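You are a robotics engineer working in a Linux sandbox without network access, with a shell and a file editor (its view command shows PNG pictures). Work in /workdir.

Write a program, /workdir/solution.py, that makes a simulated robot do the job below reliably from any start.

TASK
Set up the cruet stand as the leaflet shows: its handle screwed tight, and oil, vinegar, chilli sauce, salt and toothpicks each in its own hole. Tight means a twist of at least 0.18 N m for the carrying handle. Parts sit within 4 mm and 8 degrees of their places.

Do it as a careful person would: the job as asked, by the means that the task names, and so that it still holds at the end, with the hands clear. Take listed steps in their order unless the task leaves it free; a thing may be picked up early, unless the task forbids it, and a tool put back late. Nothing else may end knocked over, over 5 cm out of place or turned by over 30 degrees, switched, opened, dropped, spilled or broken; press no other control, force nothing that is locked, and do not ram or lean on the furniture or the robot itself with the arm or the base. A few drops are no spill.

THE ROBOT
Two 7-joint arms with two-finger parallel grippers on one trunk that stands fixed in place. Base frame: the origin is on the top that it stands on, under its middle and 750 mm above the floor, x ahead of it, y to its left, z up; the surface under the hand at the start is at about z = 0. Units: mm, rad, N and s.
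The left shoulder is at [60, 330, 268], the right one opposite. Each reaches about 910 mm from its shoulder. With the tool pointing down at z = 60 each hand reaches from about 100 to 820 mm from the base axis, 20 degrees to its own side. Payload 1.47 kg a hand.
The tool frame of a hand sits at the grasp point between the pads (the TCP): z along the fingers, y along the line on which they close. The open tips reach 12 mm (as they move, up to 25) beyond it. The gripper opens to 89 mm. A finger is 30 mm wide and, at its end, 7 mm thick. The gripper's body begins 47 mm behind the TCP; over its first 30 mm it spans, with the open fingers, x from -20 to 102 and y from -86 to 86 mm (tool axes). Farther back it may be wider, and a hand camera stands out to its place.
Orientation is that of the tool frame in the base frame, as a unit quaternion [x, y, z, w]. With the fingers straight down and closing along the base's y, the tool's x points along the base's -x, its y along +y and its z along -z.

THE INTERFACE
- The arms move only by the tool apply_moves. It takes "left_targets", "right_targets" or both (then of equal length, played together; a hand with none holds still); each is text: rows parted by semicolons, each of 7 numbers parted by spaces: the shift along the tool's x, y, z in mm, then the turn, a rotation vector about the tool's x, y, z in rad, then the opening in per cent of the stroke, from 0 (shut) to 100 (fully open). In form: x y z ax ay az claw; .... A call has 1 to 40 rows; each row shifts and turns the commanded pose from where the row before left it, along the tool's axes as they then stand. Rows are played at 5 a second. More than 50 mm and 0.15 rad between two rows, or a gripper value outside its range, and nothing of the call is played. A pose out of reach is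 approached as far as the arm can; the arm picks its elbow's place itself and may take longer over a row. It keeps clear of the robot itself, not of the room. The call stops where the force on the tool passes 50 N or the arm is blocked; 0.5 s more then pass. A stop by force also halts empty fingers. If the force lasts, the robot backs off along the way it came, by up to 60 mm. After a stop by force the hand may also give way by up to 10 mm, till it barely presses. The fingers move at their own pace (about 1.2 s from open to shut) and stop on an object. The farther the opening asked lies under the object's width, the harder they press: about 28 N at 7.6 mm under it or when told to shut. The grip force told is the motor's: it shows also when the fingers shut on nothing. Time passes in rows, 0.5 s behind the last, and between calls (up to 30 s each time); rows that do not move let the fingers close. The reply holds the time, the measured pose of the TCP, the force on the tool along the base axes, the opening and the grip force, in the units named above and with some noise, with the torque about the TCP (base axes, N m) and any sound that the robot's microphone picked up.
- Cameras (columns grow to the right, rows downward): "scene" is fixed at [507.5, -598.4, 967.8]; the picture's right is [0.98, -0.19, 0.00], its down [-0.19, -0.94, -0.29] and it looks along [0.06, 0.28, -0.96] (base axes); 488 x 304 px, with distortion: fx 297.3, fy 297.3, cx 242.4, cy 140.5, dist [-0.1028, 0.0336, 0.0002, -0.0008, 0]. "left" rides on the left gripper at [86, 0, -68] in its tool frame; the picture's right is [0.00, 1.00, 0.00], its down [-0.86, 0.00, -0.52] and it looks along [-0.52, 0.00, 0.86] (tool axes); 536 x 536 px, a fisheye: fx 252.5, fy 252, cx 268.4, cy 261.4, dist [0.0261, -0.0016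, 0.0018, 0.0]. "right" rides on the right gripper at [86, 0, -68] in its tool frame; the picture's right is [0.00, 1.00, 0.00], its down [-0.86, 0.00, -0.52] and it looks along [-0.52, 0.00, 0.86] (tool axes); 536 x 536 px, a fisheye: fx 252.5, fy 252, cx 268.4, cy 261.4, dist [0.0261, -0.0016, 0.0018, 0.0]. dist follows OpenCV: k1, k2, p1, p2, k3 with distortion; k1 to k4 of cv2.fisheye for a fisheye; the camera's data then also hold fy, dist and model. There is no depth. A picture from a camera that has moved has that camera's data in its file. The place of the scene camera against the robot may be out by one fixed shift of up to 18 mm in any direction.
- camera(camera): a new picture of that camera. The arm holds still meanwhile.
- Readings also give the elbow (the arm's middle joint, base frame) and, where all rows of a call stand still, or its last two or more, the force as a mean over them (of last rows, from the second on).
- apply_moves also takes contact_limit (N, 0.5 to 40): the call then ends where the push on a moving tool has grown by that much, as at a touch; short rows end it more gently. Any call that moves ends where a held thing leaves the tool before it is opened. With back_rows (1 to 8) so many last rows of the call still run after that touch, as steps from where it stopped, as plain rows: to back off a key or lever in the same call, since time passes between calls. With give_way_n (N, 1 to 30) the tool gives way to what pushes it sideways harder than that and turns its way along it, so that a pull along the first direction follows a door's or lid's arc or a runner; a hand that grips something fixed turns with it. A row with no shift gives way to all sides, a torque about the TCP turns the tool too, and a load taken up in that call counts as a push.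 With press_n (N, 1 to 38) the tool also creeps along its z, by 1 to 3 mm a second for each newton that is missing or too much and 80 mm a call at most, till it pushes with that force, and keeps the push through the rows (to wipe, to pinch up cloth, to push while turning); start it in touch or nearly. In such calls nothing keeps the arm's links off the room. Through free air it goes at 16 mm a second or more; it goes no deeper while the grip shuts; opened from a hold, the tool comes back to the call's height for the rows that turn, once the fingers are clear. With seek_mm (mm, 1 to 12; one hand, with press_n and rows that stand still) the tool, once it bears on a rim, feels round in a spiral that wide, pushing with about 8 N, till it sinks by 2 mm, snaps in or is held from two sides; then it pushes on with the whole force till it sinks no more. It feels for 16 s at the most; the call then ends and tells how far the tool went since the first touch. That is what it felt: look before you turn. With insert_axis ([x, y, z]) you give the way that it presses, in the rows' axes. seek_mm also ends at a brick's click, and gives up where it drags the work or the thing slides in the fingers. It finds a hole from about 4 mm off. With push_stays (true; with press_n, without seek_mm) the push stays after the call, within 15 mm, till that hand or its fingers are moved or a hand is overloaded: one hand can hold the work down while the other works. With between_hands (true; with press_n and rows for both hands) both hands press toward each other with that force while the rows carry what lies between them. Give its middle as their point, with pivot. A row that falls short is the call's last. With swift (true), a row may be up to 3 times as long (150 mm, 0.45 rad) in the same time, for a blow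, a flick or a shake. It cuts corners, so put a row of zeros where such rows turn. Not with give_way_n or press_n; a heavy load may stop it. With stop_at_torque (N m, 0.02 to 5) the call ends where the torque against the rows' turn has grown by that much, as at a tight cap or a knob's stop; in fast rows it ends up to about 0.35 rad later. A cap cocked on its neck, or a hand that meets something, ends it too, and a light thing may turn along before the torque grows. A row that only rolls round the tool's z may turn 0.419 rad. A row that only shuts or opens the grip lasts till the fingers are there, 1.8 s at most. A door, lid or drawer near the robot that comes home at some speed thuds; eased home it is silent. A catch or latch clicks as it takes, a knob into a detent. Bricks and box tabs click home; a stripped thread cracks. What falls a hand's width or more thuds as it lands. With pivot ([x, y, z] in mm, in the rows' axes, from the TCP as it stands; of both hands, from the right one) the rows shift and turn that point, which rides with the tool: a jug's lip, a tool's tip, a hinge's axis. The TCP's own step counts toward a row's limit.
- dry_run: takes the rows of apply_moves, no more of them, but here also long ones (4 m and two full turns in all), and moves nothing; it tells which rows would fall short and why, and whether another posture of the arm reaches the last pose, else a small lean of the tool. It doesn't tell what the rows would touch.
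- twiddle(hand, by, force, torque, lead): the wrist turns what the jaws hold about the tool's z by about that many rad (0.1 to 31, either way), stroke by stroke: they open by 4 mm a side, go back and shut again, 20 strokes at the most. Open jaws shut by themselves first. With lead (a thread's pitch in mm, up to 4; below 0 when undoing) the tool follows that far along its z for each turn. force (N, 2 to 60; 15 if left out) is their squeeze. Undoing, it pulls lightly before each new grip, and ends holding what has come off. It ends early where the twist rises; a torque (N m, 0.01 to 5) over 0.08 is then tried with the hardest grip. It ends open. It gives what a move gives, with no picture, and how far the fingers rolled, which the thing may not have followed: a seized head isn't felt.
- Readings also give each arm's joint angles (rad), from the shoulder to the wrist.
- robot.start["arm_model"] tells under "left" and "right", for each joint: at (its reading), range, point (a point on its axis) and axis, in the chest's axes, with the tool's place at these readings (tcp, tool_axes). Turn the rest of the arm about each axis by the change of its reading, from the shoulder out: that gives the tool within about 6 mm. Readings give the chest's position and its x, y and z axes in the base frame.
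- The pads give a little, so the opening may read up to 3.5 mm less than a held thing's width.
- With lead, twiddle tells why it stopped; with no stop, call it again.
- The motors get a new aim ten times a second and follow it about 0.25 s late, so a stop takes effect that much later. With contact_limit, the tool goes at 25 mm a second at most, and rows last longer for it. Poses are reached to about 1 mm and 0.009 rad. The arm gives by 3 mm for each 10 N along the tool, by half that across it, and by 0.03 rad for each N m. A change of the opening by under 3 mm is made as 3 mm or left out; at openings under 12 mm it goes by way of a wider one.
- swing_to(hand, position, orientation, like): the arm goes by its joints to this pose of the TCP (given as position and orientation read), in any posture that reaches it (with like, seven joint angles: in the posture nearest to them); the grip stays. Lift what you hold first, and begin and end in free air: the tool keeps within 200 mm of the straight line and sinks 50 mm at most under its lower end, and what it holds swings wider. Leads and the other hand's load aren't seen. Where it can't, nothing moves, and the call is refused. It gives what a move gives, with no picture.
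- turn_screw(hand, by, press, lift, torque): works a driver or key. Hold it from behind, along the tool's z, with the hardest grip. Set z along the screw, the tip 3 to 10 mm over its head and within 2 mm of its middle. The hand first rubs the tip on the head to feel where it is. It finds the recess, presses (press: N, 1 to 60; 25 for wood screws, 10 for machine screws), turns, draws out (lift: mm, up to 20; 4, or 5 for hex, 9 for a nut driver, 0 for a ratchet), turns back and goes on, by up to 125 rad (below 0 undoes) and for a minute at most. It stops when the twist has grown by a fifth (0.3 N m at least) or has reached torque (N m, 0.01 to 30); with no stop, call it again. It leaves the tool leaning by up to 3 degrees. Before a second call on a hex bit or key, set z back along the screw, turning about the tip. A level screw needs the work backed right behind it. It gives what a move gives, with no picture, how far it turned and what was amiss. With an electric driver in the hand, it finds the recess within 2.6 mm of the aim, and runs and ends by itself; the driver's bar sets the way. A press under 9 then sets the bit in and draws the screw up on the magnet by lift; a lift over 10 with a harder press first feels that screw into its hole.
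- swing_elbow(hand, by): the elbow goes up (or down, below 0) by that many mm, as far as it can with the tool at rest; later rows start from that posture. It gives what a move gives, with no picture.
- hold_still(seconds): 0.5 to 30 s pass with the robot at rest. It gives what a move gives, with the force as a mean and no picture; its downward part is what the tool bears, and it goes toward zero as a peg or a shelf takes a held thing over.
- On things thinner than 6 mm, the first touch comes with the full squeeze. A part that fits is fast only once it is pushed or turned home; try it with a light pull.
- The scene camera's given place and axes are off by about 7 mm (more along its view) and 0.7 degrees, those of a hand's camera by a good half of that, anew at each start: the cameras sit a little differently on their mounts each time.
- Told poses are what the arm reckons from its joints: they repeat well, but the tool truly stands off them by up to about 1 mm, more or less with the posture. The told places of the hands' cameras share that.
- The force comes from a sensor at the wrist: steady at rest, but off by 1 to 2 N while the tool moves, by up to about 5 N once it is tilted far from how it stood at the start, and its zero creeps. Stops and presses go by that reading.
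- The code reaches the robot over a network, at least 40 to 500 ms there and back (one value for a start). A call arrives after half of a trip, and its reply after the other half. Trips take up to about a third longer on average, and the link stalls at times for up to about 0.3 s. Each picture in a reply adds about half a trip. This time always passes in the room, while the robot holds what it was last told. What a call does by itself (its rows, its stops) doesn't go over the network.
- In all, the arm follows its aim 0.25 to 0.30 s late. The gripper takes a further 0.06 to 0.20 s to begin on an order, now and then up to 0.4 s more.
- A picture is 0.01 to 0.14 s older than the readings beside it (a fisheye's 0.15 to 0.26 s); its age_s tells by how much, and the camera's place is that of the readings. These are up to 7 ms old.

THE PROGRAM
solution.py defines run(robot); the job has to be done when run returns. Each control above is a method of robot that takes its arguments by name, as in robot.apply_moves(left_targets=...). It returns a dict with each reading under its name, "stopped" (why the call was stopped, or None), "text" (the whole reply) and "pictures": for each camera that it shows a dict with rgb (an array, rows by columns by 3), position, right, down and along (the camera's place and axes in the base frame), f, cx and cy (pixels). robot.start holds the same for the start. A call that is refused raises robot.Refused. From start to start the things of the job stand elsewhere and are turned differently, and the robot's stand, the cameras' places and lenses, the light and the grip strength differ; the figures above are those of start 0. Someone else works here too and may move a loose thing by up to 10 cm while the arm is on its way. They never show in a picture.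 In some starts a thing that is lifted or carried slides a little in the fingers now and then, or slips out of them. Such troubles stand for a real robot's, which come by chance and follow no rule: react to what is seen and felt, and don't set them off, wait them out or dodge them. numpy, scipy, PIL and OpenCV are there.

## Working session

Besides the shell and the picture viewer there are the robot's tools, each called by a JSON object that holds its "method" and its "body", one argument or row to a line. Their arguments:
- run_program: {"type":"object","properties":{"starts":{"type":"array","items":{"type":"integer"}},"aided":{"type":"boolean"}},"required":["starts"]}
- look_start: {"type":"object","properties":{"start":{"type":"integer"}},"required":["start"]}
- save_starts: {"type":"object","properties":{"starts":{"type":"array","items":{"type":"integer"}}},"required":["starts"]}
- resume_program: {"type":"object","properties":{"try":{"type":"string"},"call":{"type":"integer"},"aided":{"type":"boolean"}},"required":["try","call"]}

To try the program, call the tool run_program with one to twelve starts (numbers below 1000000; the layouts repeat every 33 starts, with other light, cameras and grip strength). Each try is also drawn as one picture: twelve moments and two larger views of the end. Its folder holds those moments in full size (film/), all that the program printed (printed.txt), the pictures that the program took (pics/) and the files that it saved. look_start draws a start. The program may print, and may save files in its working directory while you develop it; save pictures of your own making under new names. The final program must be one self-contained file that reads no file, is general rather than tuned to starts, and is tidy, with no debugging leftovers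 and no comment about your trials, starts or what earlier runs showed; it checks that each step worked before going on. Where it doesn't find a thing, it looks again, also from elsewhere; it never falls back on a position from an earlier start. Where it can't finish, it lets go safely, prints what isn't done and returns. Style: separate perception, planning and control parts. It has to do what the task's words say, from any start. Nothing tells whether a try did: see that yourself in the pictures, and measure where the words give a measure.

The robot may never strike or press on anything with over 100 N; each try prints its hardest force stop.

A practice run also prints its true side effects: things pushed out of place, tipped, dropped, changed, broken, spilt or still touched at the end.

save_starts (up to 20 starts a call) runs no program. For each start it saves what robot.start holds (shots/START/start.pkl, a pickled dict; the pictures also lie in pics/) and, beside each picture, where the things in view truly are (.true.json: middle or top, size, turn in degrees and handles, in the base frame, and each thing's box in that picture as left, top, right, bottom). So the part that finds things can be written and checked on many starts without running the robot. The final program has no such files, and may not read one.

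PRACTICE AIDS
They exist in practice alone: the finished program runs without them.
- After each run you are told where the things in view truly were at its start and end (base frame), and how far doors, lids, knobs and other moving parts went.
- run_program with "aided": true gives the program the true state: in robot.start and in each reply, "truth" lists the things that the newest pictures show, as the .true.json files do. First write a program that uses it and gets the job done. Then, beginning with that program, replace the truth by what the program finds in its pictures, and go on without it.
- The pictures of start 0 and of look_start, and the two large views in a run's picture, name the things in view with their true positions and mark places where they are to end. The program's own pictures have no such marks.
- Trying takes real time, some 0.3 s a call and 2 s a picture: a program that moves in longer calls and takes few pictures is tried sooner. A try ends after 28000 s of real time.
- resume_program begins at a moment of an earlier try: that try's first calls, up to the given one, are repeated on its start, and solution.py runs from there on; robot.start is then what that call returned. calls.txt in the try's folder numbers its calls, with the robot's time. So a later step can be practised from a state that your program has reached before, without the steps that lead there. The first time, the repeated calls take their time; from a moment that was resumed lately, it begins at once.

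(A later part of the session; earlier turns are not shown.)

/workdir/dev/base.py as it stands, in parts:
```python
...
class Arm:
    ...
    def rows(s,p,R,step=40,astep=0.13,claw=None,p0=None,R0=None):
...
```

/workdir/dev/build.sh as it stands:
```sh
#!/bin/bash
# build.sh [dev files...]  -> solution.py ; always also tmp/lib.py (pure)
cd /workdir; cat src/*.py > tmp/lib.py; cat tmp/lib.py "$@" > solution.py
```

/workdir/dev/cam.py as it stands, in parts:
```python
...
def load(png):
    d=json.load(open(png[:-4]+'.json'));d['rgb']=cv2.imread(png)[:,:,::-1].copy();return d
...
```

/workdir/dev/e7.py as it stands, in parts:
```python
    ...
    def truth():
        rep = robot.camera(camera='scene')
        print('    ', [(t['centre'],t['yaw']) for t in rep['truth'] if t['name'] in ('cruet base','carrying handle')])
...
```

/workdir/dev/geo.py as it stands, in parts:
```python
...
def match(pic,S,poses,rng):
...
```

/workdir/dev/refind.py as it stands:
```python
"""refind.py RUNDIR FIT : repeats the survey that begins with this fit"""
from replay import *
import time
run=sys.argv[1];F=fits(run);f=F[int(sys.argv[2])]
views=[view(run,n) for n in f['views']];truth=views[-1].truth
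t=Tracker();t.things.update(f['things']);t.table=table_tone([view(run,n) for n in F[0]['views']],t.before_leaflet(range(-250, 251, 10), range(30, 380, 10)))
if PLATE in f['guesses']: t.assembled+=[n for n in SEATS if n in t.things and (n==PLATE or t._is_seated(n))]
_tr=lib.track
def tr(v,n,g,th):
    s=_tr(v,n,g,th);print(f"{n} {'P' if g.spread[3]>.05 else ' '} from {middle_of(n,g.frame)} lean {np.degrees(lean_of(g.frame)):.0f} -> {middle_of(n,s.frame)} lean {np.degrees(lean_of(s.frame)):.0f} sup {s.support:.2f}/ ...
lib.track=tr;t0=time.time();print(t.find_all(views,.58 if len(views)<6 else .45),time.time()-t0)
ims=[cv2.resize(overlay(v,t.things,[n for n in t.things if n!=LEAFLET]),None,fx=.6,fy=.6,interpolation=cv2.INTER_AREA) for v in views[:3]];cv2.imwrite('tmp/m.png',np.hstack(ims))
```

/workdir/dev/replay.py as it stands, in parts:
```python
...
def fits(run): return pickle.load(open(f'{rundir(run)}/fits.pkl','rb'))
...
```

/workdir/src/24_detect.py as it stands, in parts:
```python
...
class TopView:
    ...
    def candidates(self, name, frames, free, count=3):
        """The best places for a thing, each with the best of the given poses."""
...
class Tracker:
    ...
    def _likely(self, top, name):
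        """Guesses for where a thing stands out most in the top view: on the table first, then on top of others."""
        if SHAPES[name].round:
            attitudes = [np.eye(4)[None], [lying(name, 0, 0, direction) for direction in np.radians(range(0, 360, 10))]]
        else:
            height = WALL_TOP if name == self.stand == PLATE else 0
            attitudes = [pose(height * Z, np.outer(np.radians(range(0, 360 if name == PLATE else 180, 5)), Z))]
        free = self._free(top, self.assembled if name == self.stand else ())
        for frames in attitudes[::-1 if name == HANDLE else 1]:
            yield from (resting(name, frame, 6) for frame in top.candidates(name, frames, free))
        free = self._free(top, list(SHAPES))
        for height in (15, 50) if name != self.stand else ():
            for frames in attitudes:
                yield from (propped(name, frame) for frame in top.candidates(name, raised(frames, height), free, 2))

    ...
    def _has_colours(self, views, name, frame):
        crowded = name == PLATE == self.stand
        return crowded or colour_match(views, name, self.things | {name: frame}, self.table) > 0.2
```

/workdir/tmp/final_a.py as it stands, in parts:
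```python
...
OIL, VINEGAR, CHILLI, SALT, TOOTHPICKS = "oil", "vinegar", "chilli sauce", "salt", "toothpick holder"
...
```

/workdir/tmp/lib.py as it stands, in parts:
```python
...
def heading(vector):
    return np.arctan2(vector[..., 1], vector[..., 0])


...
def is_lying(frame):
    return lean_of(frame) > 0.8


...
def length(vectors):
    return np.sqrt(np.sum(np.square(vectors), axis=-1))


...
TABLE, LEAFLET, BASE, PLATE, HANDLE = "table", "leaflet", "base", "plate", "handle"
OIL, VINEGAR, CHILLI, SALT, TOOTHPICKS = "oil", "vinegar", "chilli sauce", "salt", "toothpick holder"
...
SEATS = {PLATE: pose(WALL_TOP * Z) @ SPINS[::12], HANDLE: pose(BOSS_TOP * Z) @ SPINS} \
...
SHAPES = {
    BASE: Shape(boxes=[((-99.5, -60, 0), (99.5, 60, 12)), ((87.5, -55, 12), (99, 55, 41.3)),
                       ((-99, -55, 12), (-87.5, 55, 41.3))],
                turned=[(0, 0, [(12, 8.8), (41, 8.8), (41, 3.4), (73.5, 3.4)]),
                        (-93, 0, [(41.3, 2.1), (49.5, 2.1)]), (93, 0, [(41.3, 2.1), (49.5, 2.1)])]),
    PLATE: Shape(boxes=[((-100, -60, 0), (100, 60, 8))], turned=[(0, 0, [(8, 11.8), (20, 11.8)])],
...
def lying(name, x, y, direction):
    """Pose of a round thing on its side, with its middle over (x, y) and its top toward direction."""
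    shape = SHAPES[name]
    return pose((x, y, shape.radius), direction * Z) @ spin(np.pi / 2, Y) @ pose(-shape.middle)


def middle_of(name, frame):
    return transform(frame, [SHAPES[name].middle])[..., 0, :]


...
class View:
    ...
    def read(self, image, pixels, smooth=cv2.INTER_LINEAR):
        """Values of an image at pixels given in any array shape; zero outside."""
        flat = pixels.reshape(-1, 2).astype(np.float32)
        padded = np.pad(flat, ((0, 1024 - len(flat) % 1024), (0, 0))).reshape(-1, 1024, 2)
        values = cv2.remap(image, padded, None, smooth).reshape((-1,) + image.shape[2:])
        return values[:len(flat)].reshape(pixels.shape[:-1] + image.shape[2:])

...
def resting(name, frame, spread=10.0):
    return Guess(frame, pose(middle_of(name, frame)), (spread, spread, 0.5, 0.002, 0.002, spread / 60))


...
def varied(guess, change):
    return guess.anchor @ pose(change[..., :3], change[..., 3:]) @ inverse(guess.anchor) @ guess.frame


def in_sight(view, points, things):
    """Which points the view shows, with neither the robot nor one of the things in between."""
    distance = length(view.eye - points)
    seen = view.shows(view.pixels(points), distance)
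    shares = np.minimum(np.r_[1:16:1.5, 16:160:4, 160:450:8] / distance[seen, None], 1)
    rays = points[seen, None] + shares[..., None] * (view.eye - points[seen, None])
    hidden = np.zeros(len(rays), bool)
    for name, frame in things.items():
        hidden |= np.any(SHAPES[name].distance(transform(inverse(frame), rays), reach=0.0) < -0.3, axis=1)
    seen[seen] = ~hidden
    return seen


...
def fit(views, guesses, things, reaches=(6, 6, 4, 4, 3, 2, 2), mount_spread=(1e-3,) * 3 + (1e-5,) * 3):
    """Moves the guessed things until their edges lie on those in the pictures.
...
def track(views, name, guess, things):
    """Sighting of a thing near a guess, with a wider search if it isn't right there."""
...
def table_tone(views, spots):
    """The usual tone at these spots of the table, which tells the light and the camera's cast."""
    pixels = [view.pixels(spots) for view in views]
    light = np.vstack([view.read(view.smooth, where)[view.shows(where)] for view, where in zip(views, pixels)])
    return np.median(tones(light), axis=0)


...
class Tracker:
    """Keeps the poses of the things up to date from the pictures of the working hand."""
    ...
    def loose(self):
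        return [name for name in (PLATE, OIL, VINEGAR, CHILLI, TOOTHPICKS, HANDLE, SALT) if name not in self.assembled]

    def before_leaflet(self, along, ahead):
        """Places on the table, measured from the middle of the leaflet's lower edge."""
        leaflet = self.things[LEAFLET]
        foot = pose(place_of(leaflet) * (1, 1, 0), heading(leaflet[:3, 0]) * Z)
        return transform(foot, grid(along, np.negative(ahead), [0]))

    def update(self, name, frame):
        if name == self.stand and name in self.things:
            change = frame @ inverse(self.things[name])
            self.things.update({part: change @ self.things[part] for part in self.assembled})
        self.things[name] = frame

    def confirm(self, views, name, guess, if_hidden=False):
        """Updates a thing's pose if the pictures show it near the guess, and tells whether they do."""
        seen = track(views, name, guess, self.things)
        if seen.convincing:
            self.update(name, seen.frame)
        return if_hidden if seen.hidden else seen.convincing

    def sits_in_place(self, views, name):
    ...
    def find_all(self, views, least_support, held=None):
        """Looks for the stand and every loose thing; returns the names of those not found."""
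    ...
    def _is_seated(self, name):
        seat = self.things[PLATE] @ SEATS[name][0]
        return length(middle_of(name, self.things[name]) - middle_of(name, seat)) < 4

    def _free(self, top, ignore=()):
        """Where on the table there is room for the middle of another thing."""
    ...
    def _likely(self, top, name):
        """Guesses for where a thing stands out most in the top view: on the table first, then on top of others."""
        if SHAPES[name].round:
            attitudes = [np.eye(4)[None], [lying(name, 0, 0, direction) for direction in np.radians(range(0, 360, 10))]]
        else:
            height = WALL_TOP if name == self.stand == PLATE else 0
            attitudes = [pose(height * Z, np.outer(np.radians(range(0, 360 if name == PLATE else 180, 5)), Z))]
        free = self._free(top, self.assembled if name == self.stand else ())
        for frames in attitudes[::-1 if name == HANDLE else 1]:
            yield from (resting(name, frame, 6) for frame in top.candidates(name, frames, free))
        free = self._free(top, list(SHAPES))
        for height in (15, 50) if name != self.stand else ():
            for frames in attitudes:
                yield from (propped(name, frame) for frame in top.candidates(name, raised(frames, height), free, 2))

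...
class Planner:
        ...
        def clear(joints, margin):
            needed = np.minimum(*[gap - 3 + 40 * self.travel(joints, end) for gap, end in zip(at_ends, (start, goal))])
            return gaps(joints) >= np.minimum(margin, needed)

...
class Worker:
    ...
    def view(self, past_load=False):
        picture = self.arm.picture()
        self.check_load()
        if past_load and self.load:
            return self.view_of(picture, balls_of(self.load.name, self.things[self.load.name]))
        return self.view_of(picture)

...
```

```bash
cd /workdir && nproc && python - <<'EOF'
p='src/24_detect.py';s=open(p).read()
old='''            yield from (resting(name, frame, 6) for frame in top.candidates(name, frames, free))
'''
new='''            for rank, frame in enumerate(top.candidates(name, frames, free, 12)):
                if rank < 3 or self._has_colours(top.views, name, frame):
                    yield resting(name, frame, 6)
'''
assert old in s
s=s.replace(old,new)
open(p,'w').write(s)
EOF
dev/build.sh; python dev/refind.py runs/045_start23 180 2>&1 | grep -v "^oil\|^vin\|^chil\|^salt\| P from" | cut -c1-170; n=$(sed -n '/^HEM/,$p' runs/044_start23/log.txt | grep  "^ fit" | head -1 | sed 's/ fit\([0-9]*\).*/\1/');  python dev/refind.py runs/044_start23 $n 2>&1 | grep -v "^oil\|^vin\|^chil\|^salt\| P from" | cut -c1-170
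```

```text
2
plate   from [480.1  236.61  51.56] lean 0 -> [479.83 236.58  51.51] lean 0 sup 0.87/1223 col 0.42 true [479.0, 236.0, 52.0] 0
toothpick holder   from [625.17 236.33  14.2 ] lean 90 -> [623.5  234.88  14.35] lean 90 sup 0.27/401 col 0.00 true [594.0, 241.0, 14.0] 90
toothpick holder   from [625.17 236.33  14.2 ] lean 90 -> [623.5  234.88  14.35] lean 90 sup 0.27/401 col 0.00 true [594.0, 241.0, 14.0] 90
toothpick holder   from [600.64 227.47  38.95] lean 0 -> [599.21 229.2   38.99] lean 0 sup 0.30/442 col 0.33 true [594.0, 241.0, 14.0] 90
toothpick holder   from [608.14 274.97  38.95] lean 0 -> [607.1  275.98  38.85] lean 0 sup 0.19/399 col 0.33 true [594.0, 241.0, 14.0] 90
toothpick holder   from [333.14 542.47  38.95] lean 0 -> [329.89 542.07  38.93] lean 0 sup 0.32/357 col 0.15 true [594.0, 241.0, 14.0] 90
toothpick holder   from [913.14 109.97  38.95] lean 0 -> [922.45 138.93  41.81] lean 0 sup 0.22/378 col 0.00 true [594.0, 241.0, 14.0] 90
toothpick holder   from [910.64  79.97  38.95] lean 0 -> [909.38  78.89  38.97] lean 0 sup 0.21/354 col 0.23 true [594.0, 241.0, 14.0] 90
toothpick holder   from [788.14   2.47  38.95] lean 0 -> [789.96   4.3   38.96] lean 0 sup 0.13/303 col 0.19 true [594.0, 241.0, 14.0] 90
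toothpick holder   from [223.14 237.47  14.2 ] lean 90 -> [216.9  230.01  14.22] lean 90 sup 0.51/228 col 0.00 true [594.0, 241.0, 14.0] 90
toothpick holder   from [198.14 257.47  14.2 ] lean 90 -> [195.85 253.14  14.2 ] lean 90 sup 0.36/267 col 0.00 true [594.0, 241.0, 14.0] 90
toothpick holder   from [255.64 212.47  14.2 ] lean 90 -> [249.44 204.83  14.23] lean 90 sup 0.50/232 col 0.00 true [594.0, 241.0, 14.0] 90
toothpick holder   from [598.14 242.47  14.2 ] lean 90 -> [594.56 241.88  14.01] lean 90 sup 0.80/280 col 0.43 true [594.0, 241.0, 14.0] 90
[] 17.55519700050354
plate   from [480.82 238.48  51.84] lean 0 -> [481.13 238.33  51.77] lean 0 sup 0.86/1209 col 0.41 true [480.0, 238.0, 52.0] 0
toothpick holder   from [336.45 239.53  14.2 ] lean 90 -> [337.81 241.41  14.07] lean 90 sup 0.27/375 col 0.01 true [366.0, 241.0, 14.0] 90
toothpick holder   from [336.45 239.53  14.2 ] lean 90 -> [337.81 241.41  14.07] lean 90 sup 0.27/375 col 0.01 true [366.0, 241.0, 14.0] 90
toothpick holder   from [365.64 228.41  38.95] lean 0 -> [368.11 228.85  39.02] lean 0 sup 0.38/336 col 0.34 true [366.0, 241.0, 14.0] 90
toothpick holder   from [368.14 268.41  38.95] lean 0 -> [369.46 268.28  38.87] lean 0 sup 0.37/379 col 0.32 true [366.0, 241.0, 14.0] 90
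toothpick holder   from [150.64 275.91  38.95] lean 0 -> [151.93 273.46  38.82] lean 0 sup 0.38/344 col 0.01 true [366.0, 241.0, 14.0] 90
toothpick holder   from [915.64  85.91  38.95] lean 0 -> [923.89  50.67  38.34] lean 0 sup 0.24/311 col 0.31 true [366.0, 241.0, 14.0] 90
toothpick holder   from [793.14   0.91  38.95] lean 0 -> [794.4    2.62  38.99] lean 0 sup 0.12/294 col 0.20 true [366.0, 241.0, 14.0] 90
toothpick holder   from [223.14 235.91  14.2 ] lean 90 -> [216.64 229.7   14.19] lean 90 sup 0.53/229 col 0.00 true [366.0, 241.0, 14.0] 90
toothpick holder   from [198.14 255.91  14.2 ] lean 90 -> [192.03 248.37  14.1 ] lean 90 sup 0.61/248 col 0.00 true [366.0, 241.0, 14.0] 90
toothpick holder   from [255.64 210.91  14.2 ] lean 90 -> [250.98 203.37  14.21] lean 90 sup 0.53/234 col 0.00 true [366.0, 241.0, 14.0] 90
toothpick holder   from [363.14 238.41  14.2 ] lean 90 -> [364.65 238.06  14.07] lean 90 sup 0.45/231 col 0.48 true [366.0, 241.0, 14.0] 90
toothpick holder   from [363.14 205.91  14.2 ] lean 90 -> [365.67 210.97  14.14] lean 90 sup 0.44/255 col 0.39 true [366.0, 241.0, 14.0] 90
['toothpick holder'] 24.458682775497437
```

```bash
cd /workdir && python - <<'EOF'
p='src/24_detect.py';s=open(p).read()
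old='''                if rank < 3 or self._has_colours(top.views, name, frame):
                    yield resting(name, frame, 6)
'''
new='''                coloured = self._has_colours(top.views, name, frame)
                if rank < 3 or coloured:
                    yield resting(name, frame, 6)
                if coloured and is_lying(frame):  # its two ends may look alike
                    yield resting(name, lying(name, *middle_of(name, frame)[:2], heading(-frame[:3, 2])), 6)
'''
assert old in s
s=s.replace(old,new)
open(p,'w').write(s)
EOF
dev/build.sh; cat > dev/cmpfind.py <<'EOF'
"""cmpfind.py LIB OUT : hunts all loose things anew in the saved surveys"""
import sys,importlib.util,time,os
sp=importlib.util.spec_from_file_location('lib',sys.argv[1]);m=importlib.util.module_from_spec(sp);sys.modules['lib']=m;sp.loader.exec_module(m)
from replay import *
cv2.setNumThreads(1);out={}
for run in sorted(d for d in glob.glob('runs/0[234]*_start*') if os.path.exists(d+'/fits.pkl') and d[5:8] in('028','030','031','033','042','043','044','045')):
    F=fits(run);first={}
    for i,f in enumerate(F):
        if len(f['views'])==5: first.setdefault(tuple(f['views']),i)
    t0=Tracker();t0.things.update(F[0]['things'])
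    table=table_tone([view(run,n) for n in F[0]['views']],t0.before_leaflet(range(-250, 251, 10), range(30, 380, 10)))
    keys=list(first);last=None
    for k,vs in enumerate(keys):
        f=F[first[vs]];views=[view(run,n) for n in vs];truth=views[-1].truth
        state=sorted((n,tuple(np.round(np.array(t['centre'])/25))) for n,t in truth.items())
        if k==0 and run[5:8] not in('030','031') or state==last: continue
        last=state;t=Tracker();t.things.update(f['things']);t.table=table
        if k==0:
            t.things.clear();t.things[LEAFLET]=f['things'][LEAFLET];t.table=None
        elif PLATE in f['guesses']: t.assembled+=[n for n in SEATS if n in t.things and (n==PLATE or t._is_seated(n))]
        held=[n for n in t.loose() if n in truth and truth[n]['centre'][2]>130]
        for n in t.loose(): t.things.pop(n,None)
        c=time.process_time();t.find_all(views,.58,held and held[0])
        out[run[5:],first[vs]]=dict(time=time.process_time()-c,truth=truth,things={n:(middle_of(n,t.things[n]),t.things[n][:3,2]) if n in t.things else None for n in truth if n!=LEAFLET and n not in held})
        pickle.dump(out,open(sys.argv[2],'wb'))
print('done',len(out))
EOF
cp tmp/lib.py tmp/lib_b.py; export OMP_NUM_THREADS=1; (python dev/cmpfind.py tmp/final_a.py tmp/cf_a.pkl > tmp/cf_a.txt 2>&1 &) ; python dev/cmpfind.py tmp/lib_b.py tmp/cf_b.pkl; sleep 5; cat tmp/cf_a.txt
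```

```text
Traceback (most recent call last):
  File "/workdir/dev/cmpfind.py", line 23, in <module>
    c=time.process_time();t.find_all(views,.58,held and held[0])
                          ~~~~~~~~~~^^^^^^^^^^^^^^^^^^^^^^^^^^^^
  File "/workdir/tmp/final_a.py", line 865, in find_all
    known = {name: [resting(name, frame, 3)] for name, frame in self.things.items()}
                    ~~~~~~~^^^^^^^^^^^^^^^^
  File "/workdir/tmp/final_a.py", line 531, in resting
    return Guess(frame, pose(middle_of(name, frame)), (spread, spread, 0.5, 0.002, 0.002, spread / 60))
                             ~~~~~~~~~^^^^^^^^^^^^^
  File "/workdir/tmp/final_a.py", line 231, in middle_of
    return transform(frame, [SHAPES[name].middle])[..., 0, :]
                             ~~~~~~^^^^^^
KeyError: 'toothpicks'Traceback (most recent call last):
  File "/workdir/dev/cmpfind.py", line 23, in <module>
    c=time.process_time();t.find_all(views,.58,held and held[0])
                          ~~~~~~~~~~^^^^^^^^^^^^^^^^^^^^^^^^^^^^
  File "/workdir/tmp/lib_b.py", line 865, in find_all
    known = {name: [resting(name, frame, 3)] for name, frame in self.things.items()}
                    ~~~~~~~^^^^^^^^^^^^^^^^
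  File "/workdir/tmp/lib_b.py", line 531, in resting
    return Guess(frame, pose(middle_of(name, frame)), (spread, spread, 0.5, 0.002, 0.002, spread / 60))
                             ~~~~~~~~~^^^^^^^^^^^^^
  File "/workdir/tmp/lib_b.py", line 231, in middle_of
    return transform(frame, [SHAPES[name].middle])[..., 0, :]
                             ~~~~~~^^^^^^
KeyError: 'toothpicks'
```

```bash
cd /workdir && python - <<'EOF'
p='dev/cmpfind.py';s=open(p).read()
s=s.replace("f=F[first[vs]];views=[view(run,n) for n in vs];truth=views[-1].truth","f=F[first[vs]];views=[view(run,n) for n in vs];rn=lambda d:{TOOTHPICKS if n=='toothpicks' else n:v for n,v in d.items()};truth=rn(views[-1].truth);f['things']=rn(f['things'])")
s=s.replace("held and held[0]","held[0] if held else None")
open(p,'w').write(s)
EOF
export OMP_NUM_THREADS=1; python dev/cmpfind.py tmp/final_a.py tmp/cf_a.pkl > tmp/cf_a.txt 2>&1 & python dev/cmpfind.py tmp/lib_b.py tmp/cf_b.pkl; wait; cat tmp/cf_a.txt
```

```text
Still running in the background as job /tmp/bash_jobs.1000/6c18b5a344ef (pid 11465).
```

```bash
cd /workdir && cat > dev/cmpshow.py <<'EOF'
import pickle,numpy as np
a,b=[pickle.load(open(f'tmp/cf_{x}.pkl','rb')) for x in 'ab'];n=0;ly=0
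def st(r,name):
    v=r['things'][name]
    return 'missing' if v is None else 'ok' if np.linalg.norm(v[0]-r['truth'][name]['centre'])<7 else f"off {np.linalg.norm(v[0]-r['truth'][name]['centre']):.0f}"
for k in a:
    if k not in b: continue
    for name in a[k]['things']:
        n+=1;ly+=a[k]['truth'][name]['tilt']>60;sa,sb=st(a[k],name),st(b[k],name);va,vb=a[k]['things'][name],b[k]['things'][name]
        flip=va is not None and vb is not None and va[1]@vb[1]<.5
        if sa!=sb or flip or sa!='ok': print(k,name,a[k]['truth'][name]['centre'],a[k]['truth'][name]['tilt'],'|',sa,'|',sb,'FLIP' if flip else '')
ks=[k for k in a if k in b];print(len(ks),ks[-1],n,ly,[round(np.mean([x[k]['time'] for k in ks]),1) for x in(a,b)],[round(max(x[k]['time'] for k in ks),1) for x in(a,b)])
EOF
python dev/cmpshow.py; cat /tmp/bash_jobs.1000/6c18b5a344ef/std*
```

```text
('028_start138', 19) handle [537.0, 364.0, 14.0] 90 | missing | missing 
('028_start138', 154) toothpick holder [1137.0, 197.0, -736.0] 90 | missing | missing 
33 ('030_start157', 0) 264 33 [np.float64(25.1), np.float64(32.9)] [49.2, 99.7]
```

```bash
cd /workdir && timeout 560 tail --pid=11465 -f /dev/null; python dev/cmpshow.py; cat /tmp/bash_jobs.1000/6c18b5a344ef/std*
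```

```text
('028_start138', 19) handle [537.0, 364.0, 14.0] 90 | missing | missing 
('028_start138', 154) toothpick holder [1137.0, 197.0, -736.0] 90 | missing | missing 
('042_start13', 163) salt [536.0, -13.0, 17.0] 90 | missing | ok 
('042_start13', 319) salt [536.0, -13.0, 17.0] 90 | ok | ok FLIP
('044_start23', 211) toothpick holder [366.0, 241.0, 14.0] 90 | missing | ok 
('044_start5', 299) salt [409.0, -277.0, 17.0] 90 | missing | ok 
('044_start5', 391) chilli sauce [527.0, -169.0, 16.0] 90 | missing | ok 
('045_start20', 264) chilli sauce [270.0, 420.0, 16.0] 90 | missing | missing 
('045_start20', 271) chilli sauce [249.0, 433.0, 16.0] 90 | off 117 | off 117 
('045_start23', 180) toothpick holder [594.0, 241.0, 14.0] 90 | missing | ok 
('045_start26', 169) toothpick holder [440.0, -431.0, 14.0] 90 | missing | off 10 
('045_start29', 177) toothpick holder [506.0, 239.0, 14.0] 90 | missing | ok 
('045_start29', 228) toothpick holder [511.0, 233.0, 14.0] 90 | missing | ok 
('045_start29', 233) toothpick holder [515.0, 227.0, 14.0] 90 | missing | ok 
120 ('045_start29', 233) 958 94 [np.float64(19.9), np.float64(23.0)] [49.2, 99.7]
```

```bash
cd /workdir && python - <<'EOF'
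import pickle,numpy as np
np.set_printoptions(precision=1,suppress=True)
a,b=[pickle.load(open(f'tmp/cf_{x}.pkl','rb')) for x in 'ab']
for k in a:
    if k[0]=='042_start13' and 'salt' in a[k]['things']: print(k,a[k]['things']['salt'],b[k]['things']['salt'])
k=('045_start20',271);print(a[k]['things']['chilli sauce'],b[k]['things']['chilli sauce'])
EOF
grep "^ fit.* salt:.*sup 0.[4-9]" runs/042_start13/log.txt | sed -n '/fit1[6-9][0-9]/,$p' | cut -c1-130 | awk 'NR%3==1' | head -30; grep -n "fit27[0-9]\|^Setback" runs/045_start20/log.txt | tail -16 | cut -c1-150
```

```text
('042_start13', 22) (array([ 551.9, -145.1,   36.2]), array([ 0., -0.,  1.])) (array([ 551.9, -145.1,   36.2]), array([ 0., -0.,  1.]))
('042_start13', 163) None (array([535.3, -13.3,  16.9]), array([-1. ,  0.3,  0. ]))
('042_start13', 319) (array([538.4, -14.5,  17. ]), array([ 1. , -0.3, -0. ])) (array([535.1, -13.3,  16.8]), array([-1. ,  0.3,  0. ]))
('042_start13', 471) (array([ 512.9, -114.8,   16.8]), array([-1. ,  0.2, -0. ])) (array([ 512.9, -114.8,   16.8]), array([-1. ,  0.2, -0. ]))
(array([308.8, 349.7,  73.1]), array([0. , 0.1, 1. ])) (array([308.8, 349.7,  73.1]), array([0. , 0.1, 1. ]))
 fit180 salt: [400.  -88.8  -0. ] yaw 0.0 lean 0.0 moved [ 0.2  3.4 -0. ] sup 0.43/434 err [-136.   -75.8   18.9] truetilt 90
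 fit185 salt: [512.5  -6.1  17.3] yaw -17.2 lean 90.5 moved [ 0.5  0.7 -0.2] sup 0.59/481 err [10.8 -3.7 -0.1] truetilt 90
 fit192 salt: [443.  -45.5  15.4] yaw 0.0 lean 3.3 moved [-0.5  0.1  0.3] sup 0.45/465 err [-91.8 -34.1  34.2] truetilt 90
 fit203 salt: [ 325.8 -153.7   40.3] yaw 13.9 lean 49.7 moved [1.  0.1 0.1] sup 0.41/434 err [-183.6 -134.2   46.5] truetilt 90
 fit213 salt: [ 264.3 -184.3    0.8] yaw -4.0 lean 0.1 moved [-1.3  0.1  0. ] sup 0.55/359 err [-271.6 -171.2   19.7] truetilt 90
 fit220 salt: [549.8 -25.2  16.5] yaw 0.0 lean 4.8 moved [0.5 1.6 1.3] sup 0.42/576 err [ 14.2 -15.2  35.2] truetilt 90
 fit223 salt: [432.3  -1.   -3.2] yaw 12.5 lean 31.9 moved [-0.2  3.6  1.2] sup 0.45/285 err [-103.1   -7.    10.3] truetilt 90
 fit235 salt: [ 356.6 -141.1   54. ] yaw -160.1 lean 115.6 moved [-0.1 -0.  -0.3] sup 0.40/345 err [-209.9 -139.1   21.5] truetilt
 fit247 salt: [504.8  -3.3  17.2] yaw -18.4 lean 90.0 moved [1.  1.  0.1] sup 0.59/851 err [ 2.9 -1.6  0.2] truetilt 90
 fit254 salt: [554.3  -8.8 -12.2] yaw 11.2 lean 19.7 moved [-0.8  0.1  0.1] sup 0.40/969 err [16.8 -7.8  4.6] truetilt 90
 fit257 salt: [501.9  -7.2  31.8] yaw -16.3 lean 98.3 moved [-1.9  3.3 -5.5] sup 0.42/833 err [-0.  -4.2  9.6] truetilt 90
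 fit322 salt: [504.8  -2.9  17.1] yaw -18.6 lean 90.0 moved [ 0.   0.2 -0.1] sup 0.60/484 err [ 2.9 -1.3  0.1] truetilt 90
 fit335 salt: [504.5  -2.5  16.9] yaw -19.0 lean 90.0 moved [-0.4  0.1 -0.2] sup 0.56/485 err [ 2.5 -1.2 -0.1] truetilt 90
 fit339 salt: [512.2  -7.   17.6] yaw -15.8 lean 90.6 moved [ 0.6  1.  -0.3] sup 0.61/482 err [10.7 -3.8  0.2] truetilt 90
 fit342 salt: [400.3 -88.6  -0. ] yaw 0.0 lean 0.0 moved [-1.9  1.1 -0. ] sup 0.40/435 err [-135.7  -75.6   18.9] truetilt 90
 fit346 salt: [503.4  -5.2  17. ] yaw -15.0 lean 90.0 moved [ 0.8  2.7 -0.1] sup 0.54/484 err [ 2.  -1.5 -0. ] truetilt 90
 fit353 salt: [552.5 -10.3  -6.4] yaw 14.1 lean 22.9 moved [-2.1 -0.4  0.4] sup 0.48/542 err [ 16.2 -11.3   9.7] truetilt 90
 fit356 salt: [503.8 -10.3  27.3] yaw -16.9 lean 93.3 moved [-1.7  1.6 -6.9] sup 0.40/473 err [ 2.1 -7.7  8.2] truetilt 90
 fit366 salt: [ 363.  -139.    65.8] yaw -140.4 lean 89.3 moved [-1.9  0.4 -0.9] sup 0.40/406 err [-200.6 -148.9   49.2] truetilt 
 fit369 salt: [512.2  -7.   17.6] yaw -15.8 lean 90.6 moved [ 0.6  1.  -0.3] sup 0.61/482 err [10.7 -3.8  0.2] truetilt 90
 fit372 salt: [400.3 -88.6  -0. ] yaw 0.0 lean 0.0 moved [-1.9  1.1 -0. ] sup 0.40/435 err [-135.7  -75.6   18.9] truetilt 90
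 fit376 salt: [503.4  -5.2  17. ] yaw -15.0 lean 90.0 moved [ 0.8  2.7 -0.1] sup 0.54/484 err [ 2.  -1.5 -0. ] truetilt 90
 fit383 salt: [552.5 -10.3  -6.4] yaw 14.1 lean 22.9 moved [-2.1 -0.4  0.4] sup 0.48/542 err [ 16.2 -11.3   9.7] truetilt 90
 fit386 salt: [503.8 -10.3  27.3] yaw -16.9 lean 93.3 moved [-1.7  1.6 -6.9] sup 0.40/473 err [ 2.1 -7.7  8.2] truetilt 90
 fit396 salt: [ 363.  -139.    65.8] yaw -140.4 lean 89.3 moved [-1.9  0.4 -0.9] sup 0.40/406 err [-200.6 -148.9   49.2] truetilt 
 fit407 salt: [381.6 -79.2  -1.4] yaw 31.2 lean 0.1 moved [ 0.2 -0.1  0.1] sup 0.42/526 err [-154.4  -66.3   17.5] truetilt 90
 fit414 salt: [550.  -24.9  16.6] yaw 0.1 lean 4.7 moved [-1.7  1.3  1.5] sup 0.41/983 err [ 15.2 -14.6  35.4] truetilt 90
 fit421 salt: [ 298.2 -173.6   47.2] yaw 36.8 lean 113.5 moved [ 0.4 -1.6 -0.1] sup 0.45/552 err [-211.5 -140.8   15.9] truetilt 9
 fit465 salt: [505.2  -2.9  17. ] yaw -18.7 lean 90.0 moved [ 0.3  0.1 -0. ] sup 0.49/88 err [ 3.2 -1.4  0. ] truetilt 90
 fit469 salt: [505.3  -3.2  18.1] yaw -18.1 lean 90.2 moved [ 0.7  0.4 -0.2] sup 0.53/91 err [ 3.4 -1.3  1. ] truetilt 90
394:Setback: the toothpick holder lies where the fingers can't get round it.
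432:Setback: the toothpick holder lies where the fingers can't get round it.
600:Setback: hemmed on purpose.
627:Setback: the chilli sauce is no longer where it was.
647:Setback: the chilli sauce lies where the fingers can't get round it.
653: fit270 chilli sauce: [243.5 379.2  17. ] yaw 58.4 lean 89.5 moved [-0.5 -0.1 -0.1] sup 0.77/128 err [-1.6 -0.2  1.3] truetilt 90
674: fit271 plate: [372.  342.9  41.2] yaw -35.5 lean 0.1 moved [-0.   0.1  0. ] sup 0.76/747 err [-1.   0.9 -0.8] truetilt 0
675: fit272 chilli sauce: [233.6 385.9  16.9] yaw 58.3 lean 89.5 moved [ 0.5  0.4 -0. ] sup 0.62/126 err [ 9.7 -6.6  1.3] truetilt 90
681: fit273 chilli sauce: [230.9 387.2  16.9] yaw 56.2 lean 89.5 moved [-1.3  0.3 -0.1] sup 0.31/126 err [ 8.4 -6.2  1.3] truetilt 90
682: fit274 chilli sauce: [222.7 392.1  16.7] yaw 58.7 lean 89.4 moved [-0.1 -0.   0. ] sup 0.86/126 err [-1.5 -0.1  1.2] truetilt 90
683:Setback: the chilli sauce is no longer where it was.
698: fit275 plate: [371.9 342.5  41.3] yaw -35.5 lean 0.1 moved [-0.1 -0.4  0.1] sup 0.77/699 err [-1.1  0.5 -0.7] truetilt 0
699: fit276 chilli sauce: [222.2 392.4  16.5] yaw 58.2 lean 89.4 moved [-0.2  0.1 -0.1] sup 0.76/256 err [-1.7 -0.1  1. ] truetilt 90
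705: fit277 chilli sauce: [222.9 392.3  16.7] yaw 58.8 lean 89.4 moved [0.3 0.1 0.1] sup 0.90/125 err [-1.4  0.1  1.2] truetilt 90
707: fit278 chilli sauce: [222.9 392.3  16.6] yaw 58.7 lean 89.4 moved [ 0.  -0.1 -0.1] sup 0.66/93 err [-1.4  0.   1.1] truetilt 90
711: fit279 chilli sauce: [223.1 393.3 163.2] yaw 58.9 lean 90.1 moved [ 0.1  0.  -0.8] sup 0.85/33 err [-0.3  0.1  0.1] truetilt 90
```

```bash
cd /workdir && python - <<'EOF'
p='src/24_detect.py';s=open(p).read()
old=s[s.index("                coloured = self._has_colours(top.views"):s.index("        free = self._free(top, list(SHAPES))")]
s=s.replace(old,'''                if rank < 3 or self._has_colours(top.views, name, frame):
                    yield resting(name, frame, 6)
''')
old='''            seen = track(views, name, guess, self.things)
            merit = seen.support - guess.spread[3]  # one that may lean finds more edges by chance
            if not seen.hidden and merit > best_merit and self._has_colours(views, name, seen.frame):
                best, best_merit = seen.frame, merit
'''
new='''            for version in either_way(guess):
                seen = track(views, name, version, self.things)
                merit = seen.support - guess.spread[3]  # one that may lean finds more edges by chance
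                if not seen.hidden and merit > best_merit and self._has_colours(views, name, seen.frame):
                    best, best_merit = seen.frame, merit
'''
assert old in s
s=s.replace(old,new)
open(p,'w').write(s)
p='src/22_fit.py';s=open(p).read()
s=s.replace('''def in_sight(view''','''def either_way(guess):
    """The guess, and for a lying thing also the same turned end for end, as its two ends may look alike."""
    turned = guess._replace(frame=varied(guess, np.r_[np.zeros(3), np.pi * Z]))
    return [guess, turned] if is_lying(guess.frame) else [guess]


def in_sight(view''')
open(p,'w').write(s)
p='dev/cmpfind.py';s=open(p).read()
s=s.replace("'044','045')):","'044','045'))[int(sys.argv[3])::2]:")
open(p,'w').write(s)
p='dev/cmpshow.py';s=open(p).read()
s=s.replace("n=0;ly=0","n=0;ly=0;b=pickle.load(open('tmp/cf_c0.pkl','rb'))|pickle.load(open('tmp/cf_c1.pkl','rb'))")
open(p,'w').write(s)
EOF
dev/build.sh; cp tmp/lib.py tmp/lib_c.py; export OMP_NUM_THREADS=1; python dev/cmpfind.py tmp/lib_c.py tmp/cf_c0.pkl 0 & python dev/cmpfind.py tmp/lib_c.py tmp/cf_c1.pkl 1; wait; python dev/cmpshow.py
```

```text
Still running in the background as job /tmp/bash_jobs.1000/e3ec3689f352 (pid 12266).
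```

```bash
cd /workdir && timeout 575 tail --pid=12266 -f /dev/null
```

```text
(no output)
```

```bash
cd /workdir && timeout 575 tail --pid=12266 -f /dev/null
```

```text
(no output)
```

```bash
cd /workdir && timeout 575 tail --pid=12266 -f /dev/null; cat /tmp/bash_jobs.1000/e3ec3689f352/std*
```

```text
done 67
done 58
('028_start138', 19) handle [537.0, 364.0, 14.0] 90 | missing | missing 
('028_start138', 154) toothpick holder [1137.0, 197.0, -736.0] 90 | missing | missing 
('042_start13', 163) salt [536.0, -13.0, 17.0] 90 | missing | ok 
('042_start13', 319) salt [536.0, -13.0, 17.0] 90 | ok | ok FLIP
('044_start23', 211) toothpick holder [366.0, 241.0, 14.0] 90 | missing | ok 
('044_start5', 299) salt [409.0, -277.0, 17.0] 90 | missing | ok 
('044_start5', 391) chilli sauce [527.0, -169.0, 16.0] 90 | missing | ok 
('045_start20', 264) chilli sauce [270.0, 420.0, 16.0] 90 | missing | missing 
('045_start20', 271) chilli sauce [249.0, 433.0, 16.0] 90 | off 117 | off 117 
('045_start23', 180) toothpick holder [594.0, 241.0, 14.0] 90 | missing | ok 
('045_start26', 169) toothpick holder [440.0, -431.0, 14.0] 90 | missing | off 10 
('045_start29', 177) toothpick holder [506.0, 239.0, 14.0] 90 | missing | ok 
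('045_start29', 228) toothpick holder [511.0, 233.0, 14.0] 90 | missing | ok 
('045_start29', 233) toothpick holder [515.0, 227.0, 14.0] 90 | missing | ok 
('045_start29', 274) salt [510.0, 238.0, 17.0] 90 | missing | ok 
('045_start29', 340) salt [512.0, 235.0, 17.0] 90 | missing | ok 
('045_start29', 344) salt [518.0, 227.0, 17.0] 90 | missing | off 10 
('045_start29', 388) salt [391.0, 514.0, 35.0] 180 | ok | off 406 
125 ('045_start29', 388) 998 99 [np.float64(20.3), np.float64(24.4)] [49.2, 105.1]
```

```bash
cd /workdir && tail -1 runs/045_start29/log.txt | cut -c1-700; sed -n '/fit388 /,$p' runs/045_start29/log.txt | grep "^[A-Z]\|fit.* salt\|== " | cut -c1-140 | head -40; grep -l ", 1[0-9][0-9])" runs/0[2-4]*/log.txt; python - <<'EOF'
import pickle
b=pickle.load(open('tmp/cf_c0.pkl','rb'))|pickle.load(open('tmp/cf_c1.pkl','rb'));print(b['045_start29',388]['things']['salt'])
EOF
```

```text
 FINAL {'base': ([432.0, 326.0, 37.0], -53.0, 0), 'plate': ([432.0, 325.0, 52.0], -53.0, 0), 'oil': ([421.0, 380.0, 77.0], 131.0, 0), 'vinegar': ([482.0, 297.0, 77.0], -56.0, 0), 'chilli sauce': ([402.0, 303.0, 62.0], 85.0, 0), 'salt': ([371.0, 351.0, 49.0], 66.0, 180), 'toothpick holder': ([440.0, 260.0, 52.0], 95.0, 0), 'handle': ([432.0, 326.0, 117.0], -144.0, 0), 'leaflet': ([333.0, 146.0, 133.0], 135.0, 0)}
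 fit390 salt: [391.4 514.1  -0.7] yaw -91.1 lean 0.5 moved [-1.9  2.6  0.3] sup 0.56/493 err [ 0.7 -0.1  0.2] truetilt 180
 fit391 salt: [391.4 514.4   1.2] yaw -90.4 lean 1.0 moved [ 0.2  0.4 -0.1] sup 0.60/493 err [ 0.9 -0.   2.1] truetilt 180
 fit392 salt: [391.4 514.1  -0.7] yaw -91.1 lean 0.5 moved [-1.9  2.6  0.3] sup 0.56/493 err [ 0.7 -0.1  0.2] truetilt 180
 fit393 salt: [391.4 514.4   1.2] yaw -90.4 lean 1.0 moved [ 0.2  0.4 -0.1] sup 0.60/493 err [ 0.9 -0.   2.1] truetilt 180
 fit394 salt: [391.8 513.9   0.1] yaw -0.4 lean 0.0 moved [-0.5  1.3  0.1] sup 0.59/498 err [ 0.8 -0.1  1. ] truetilt 180
 fit395 salt: [392.  514.    0.9] yaw -0.7 lean 0.2 moved [ 0.4  0.4 -0.1] sup 0.61/496 err [ 1.  -0.1  1.8] truetilt 180
 fit396 salt: [358.8 260.9  -0. ] yaw -0.0 lean 0.0 moved [-1.  -1.8 -0. ] sup 0.34/395 err [ -32.2 -253.1    0.9] truetilt 180
 fit397 salt: [352.1 257.8   1.9] yaw -11.9 lean 0.6 moved [-0.4 -0.4 -0.1] sup 0.36/374 err [ -38.7 -255.9    2.8] truetilt 180
 fit398 salt: [438.8 181.3  -0. ] yaw -0.0 lean 0.0 moved [-1.   1.1 -0. ] sup 0.33/496 err [  47.8 -332.7    0.9] truetilt 180
 fit399 salt: [422.6 206.7   1.5] yaw 21.3 lean 0.2 moved [ 0.4 -0.5  0.1] sup 0.35/430 err [  31.4 -307.3    2.4] truetilt 180
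 fit400 salt: [353.5 256.4  17.1] yaw 125.1 lean 90.0 moved [ 0.5  0.6 -0. ] sup 0.25/190 err [ -58.2 -228.3  -17.9] truetilt 180
 fit402 salt: [322.4 303.7  17.1] yaw 138.1 lean 90.0 moved [ 0.9  2.6 -0. ] sup 0.39/201 err [ -95.3 -186.3  -17.9] truetilt 180
 fit403 salt: [283.1 289.9  18.7] yaw 138.5 lean 90.5 moved [-1.6  1.2 -0. ] sup 0.89/18 err [-134.8 -200.3  -16.7] truetilt 180
 fit404 salt: [529.5  64.4  17. ] yaw 114.4 lean 90.0 moved [-0.2 -3.1 -0.1] sup 0.24/418 err [ 123.6 -417.   -18. ] truetilt 180
 fit405 salt: [513.   86.   17.5] yaw 136.3 lean 90.0 moved [ 0.5 -1.5 -0.2] sup 0.51/308 err [  96.1 -403.2  -17.6] truetilt 180
 fit406 salt: [391.4 514.8   7.1] yaw 0.1 lean 2.2 moved [-2.4  1.2 -7.9] sup 0.52/491 err [ 1.5 -0.1  8. ] truetilt 180
 fit407 salt: [390.2 514.9   2.3] yaw -7.3 lean 2.8 moved [ 0.5  0.2 -1.1] sup 0.57/493 err [0.7 0.1 3.2] truetilt 180
 fit408 salt: [351.6 267.2  17.1] yaw 0.0 lean 3.8 moved [-0.8 -0.5  2.1] sup 0.38/325 err [ -39.5 -244.4   18. ] truetilt 180
 fit409 salt: [319.3 242.7  -3.3] yaw -0.1 lean 23.0 moved [-0.7 -1.4  1. ] sup 0.32/228 err [ -62.8 -260.5   -5.2] truetilt 180
 fit410 salt: [506.9 123.2  28.6] yaw -62.3 lean 93.8 moved [-1.3 -1.2 -5.9] sup 0.29/394 err [ 132.6 -422.5   -8.8] truetilt 180
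 fit411 salt: [509.8 113.3  32.2] yaw -68.9 lean 111.7 moved [-0.9 -1.9 -0.7] sup 0.38/293 err [ 130.8 -431.9  -16.1] truetilt 180
 fit412 salt: [427.6 201.7  23.2] yaw -61.6 lean 83.8 moved [ 2.2 -2.3 -5. ] sup 0.36/358 err [  53.5 -343.7   -7.9] truetilt 180
 fit413 salt: [422.4 190.2  19.4] yaw -69.4 lean 108.7 moved [-0.9 -1.5  0.9] sup 0.23/99 err [  43.4 -355.6  -27.1] truetilt 180
 fit414 salt: [387.1 510.5  51.7] yaw -0.1 lean 6.0 moved [1.4 1.2 1.5] sup 0.32/475 err [-7.3 -5.2 52.4] truetilt 180
 fit415 salt: [390.8 515.5   5.9] yaw 4.5 lean 3.6 moved [ 0.3  1.2 -4. ] sup 0.53/490 err [ 1.2 -0.2  6.7] truetilt 180
 fit416 salt: [443.8 333.5  50.3] yaw -0.0 lean 1.7 moved [1.5 2.3 0.3] sup 0.48/403 err [  52.9 -181.5   51.2] truetilt 180
 fit417 salt: [434.  328.9  75.9] yaw 6.0 lean 27.9 moved [ 0.8 -0.9 -0.1] sup 0.39/328 err [  57.9 -192.9   72.6] truetilt 180
 fit418 salt: [435.5 490.4  66.9] yaw 152.4 lean 92.7 moved [ 1.4 -0.6 -1.9] sup 0.29/394 err [12.8 -6.9 30.2] truetilt 180
 fit419 salt: [432.8 486.5  94.1] yaw 146.5 lean 124.4 moved [ 2.2 -0.6  0.8] sup 0.45/359 err [ 17.1 -11.1  38.8] truetilt 180
 fit420 salt: [347.7 297.   67.6] yaw 141.0 lean 88.7 moved [ 0.  -0.6  1.3] sup 0.34/207 err [ -71.2 -194.4   33.4] truetilt 180
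 fit421 salt: [347.  284.9 106.6] yaw 142.6 lean 112.8 moved [ 0.1 -0.6  0.1] sup 0.40/208 err [ -70.3 -209.1   57.7] truetilt 180
 == take_hold salt
 fit422 salt: [391.5 514.2   0. ] yaw -0.4 lean 0.0 moved [-0.3  0.2 -0. ] sup 0.51/94 err [0.5 0.2 0.9] truetilt 180
 fit423 salt: [391.5 514.5   0.6] yaw 2.7 lean 0.3 moved [ 0.9 -0.4 -0.1] sup 0.48/93 err [0.5 0.3 1.5] truetilt 180
 fit425 salt: [391.  514.5   0.3] yaw -0.5 lean 0.0 moved [-0.6  0.3  0.2] sup 0.57/120 err [-0.   0.5  1.2] truetilt 180
 fit426 salt: [391.4 514.6   1. ] yaw 0.9 lean 0.4 moved [ 0.7 -0.4  0. ] sup 0.61/119 err [0.3 0.3 1.9] truetilt 180
 fit428 salt: [387.6 516.2 107.6] yaw 1.0 lean 2.5 moved [-2.   0.6  0.2] sup 0.49/83 err [-0.9  1.6  1.5] truetilt 180
 fit429 salt: [388.8 514.8 108.5] yaw 1.5 lean 2.0 moved [-0.6  0.1 -0.7] sup 0.51/81 err [-0.   0.4  2.4] truetilt 180
 == insert
 == carry
runs/045_start29/log.txt
(array([114.31088651, 216.40001418,  35.86741415]), array([ 4.95092897e-05, -4.87239253e-05,  9.99999998e-01]))
```

```bash
cd /workdir && cat > dev/flips.py <<'EOF'
from replay import *
import re,os
cv2.setNumThreads(1);rows=[]
for run in sorted(d for d in glob.glob('runs/0[234]*_start*') if os.path.exists(d+'/fits.pkl') and d[5:8]>='027')[int(sys.argv[1])::2]:
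    F=fits(run);done=set();up=0
    for l in open(run+'/log.txt'):
        m=re.match(r' fit(\d+) (salt|toothpick holder|toothpicks): .* lean ([\d.]+) .* sup ([\d.]+)/(\d+) err \[(.*)\] truetilt (\d+)',l)
        if not m: continue
        f=F[int(m[1])];err=length(np.array(m[6].split(),float));tilt=int(m[7]);lean=float(m[3])
        if err>4 or float(m[4])<.45 or abs(min(tilt,180-tilt)-lean)>4 or len(f['guesses'])>1 or (tuple(f['views']),m[2]) in done: continue
        name=TOOTHPICKS if m[2][0]=='t' else SALT;fr=f['res'][m[2]][0]
        if middle_of(name,fr)[2]>42: continue
        if tilt<10:
            up+=1
            if up>5: continue
        done.add((tuple(f['views']),m[2]));views=[view(run,n) for n in f['views']];th={TOOTHPICKS if n=='toothpicks' else n:v for n,v in f['things'].items()}
        g=resting(name,fr,3);t=g._replace(frame=varied(g,np.r_[0,0,0,np.pi*(Z if lean>45 else X)]))
        a,b=[track(views,name,x,th) for x in(g,t)]
        rows.append((run[5:],int(m[1]),name,tilt,len(views),a.support,b.support,a.points,np.degrees(heading(fr[:3,2]))))
pickle.dump(rows,open(f'tmp/flips{sys.argv[1]}.pkl','wb'))
EOF
export OMP_NUM_THREADS=1; python dev/flips.py 0 & python dev/flips.py 1; wait; cat > dev/flipshow.py <<'EOF'
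import pickle,numpy as np,itertools
R=sorted(sum([pickle.load(open(f'tmp/flips{i}.pkl','rb')) for i in(0,1)],[]))
for name in('salt','toothpick holder'):
    for one in(0,1):
        d=np.array([(r[5],r[5]-r[6]) for r in R if r[2]==name and r[3]<10 and (r[4]==1)==one]);print(name,'upright','close' if one else 'survey',len(d),np.percentile(d,[0,2,10,50],axis=0).T.round(2).tolist())
for k,g in itertools.groupby([r for r in R if r[3]>10],lambda r:(r[0],r[2])):
    print(k,' '.join(f"{'S' if r[4]>1 else 'c'}{'^' if r[3]>150 else ''}{r[5]:.2f}/{r[6]:.2f}".replace('0.','.') for r in g))
EOF
python dev/flipshow.py
```

```text
salt upright survey 126 [[0.42, 0.45, 0.5, 0.7], [-0.17, -0.1, -0.05, 0.1]]
salt upright close 27 [[0.81, 0.84, 0.86, 0.9], [0.07, 0.07, 0.08, 0.13]]
toothpick holder upright survey 144 [[0.4, 0.41, 0.48, 0.75], [-0.18, -0.1, -0.02, 0.1]]
toothpick holder upright close 78 [[0.71, 0.75, 0.79, 0.86], [-0.19, -0.09, -0.02, 0.13]]
('027_start132', 'toothpick holder') S.88/.68 c.93/.82 c.91/.72 c.88/.62 c.92/.59 c.97/.64
('027_start132', 'salt') S.75/.54 c.92/.77 c.89/.67
('027_start135', 'toothpick holder') S.81/.71 c.90/.65 c.92/.56
('028_start138', 'toothpick holder') S.74/.73 S.76/.69
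('028_start140', 'toothpick holder') S.77/.68 S.80/.61
('033_start172', 'toothpick holder') S.80/.61 c.90/.76 c.92/.79
('038_start357', 'salt') S.46/.57 S.52/.69 S.54/.71 c.83/.37 c.84/.49 c.89/.51 S.59/.66 c.54/.61 S.52/.68 S.57/.72 c.54/.71 S.55/.71 S.55/.73 c.56/.60 S.59/.64 S.67/.59 c.84/.38 S.70/.55 c.81/.49 S.63/.52 c.83/.44 S.68/.51 c.82/.60 S.66/.52
('042_start13', 'salt') S.57/.75 S.59/.77 S.60/.78 c.49/.86 c.50/.84 S.54/.73 S.58/.78 c.49/.81 c.48/.88 S.82/.65 c.88/.49 c.88/.41
('044_start14', 'toothpick holder') c.96/1.00 S.71/.59 c.89/.75 S.79/.66 c.98/.77 S.79/.69 c.98/.78 S.75/.69 c.96/.76 S.81/.72 c.98/.78 S.81/.69 c.98/.78 S.82/.70 c.98/.80 S.82/.70
('044_start20', 'toothpick holder') c.94/1.00 S.85/.63 c.78/.59 c.84/.50 S.81/.58 c.83/.62 c.80/.49 S.81/.60 c.82/.56 c.84/.62
('044_start23', 'toothpick holder') c.63/.73 S.67/.74 S.64/.73 S.75/.65 S.77/.66 S.66/.76 S.65/.74
('044_start5', 'toothpick holder') c.87/.56 S.82/.56 c.95/.60 c.96/.61 S.61/.81 c.92/.53 c.95/.55
('044_start5', 'salt') c.95/.59 S.79/.62 c.81/.51 S.80/.53 c.84/.70 S.81/.55 c.82/.47 S.77/.58 c.86/.58 c.91/.68
('045_start20', 'toothpick holder') c.78/1.00 S.86/.70 c.82/.51 S.86/.69 c.80/.62 S.87/.71 c.95/.75 c.94/.82
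('045_start23', 'toothpick holder') c.84/.44
('045_start26', 'toothpick holder') c.91/.75 S.84/.57 c.67/.55 S.80/.64 c.76/.48 S.79/.56 c.74/.45 S.78/.59 c.72/.42 S.81/.60 c.70/.45 S.79/.62 c.92/.61 c.88/.74
('045_start29', 'toothpick holder') c.93/.92 S.76/.49 c.77/.54 S.74/.65 c.71/.52 S.74/.61 c.70/.53 S.68/.55 c.74/.60 S.75/.65 c.86/.65 c.90/.75
('045_start29', 'salt') c.81/.40 c.64/.64 c.58/.69 c.59/.67 c.60/.69 c.63/.79 c.58/.80 c.52/.88 c.60/.75 c^.47/.72 S^.57/.78 c^.51/.85 c^.58/.80
```

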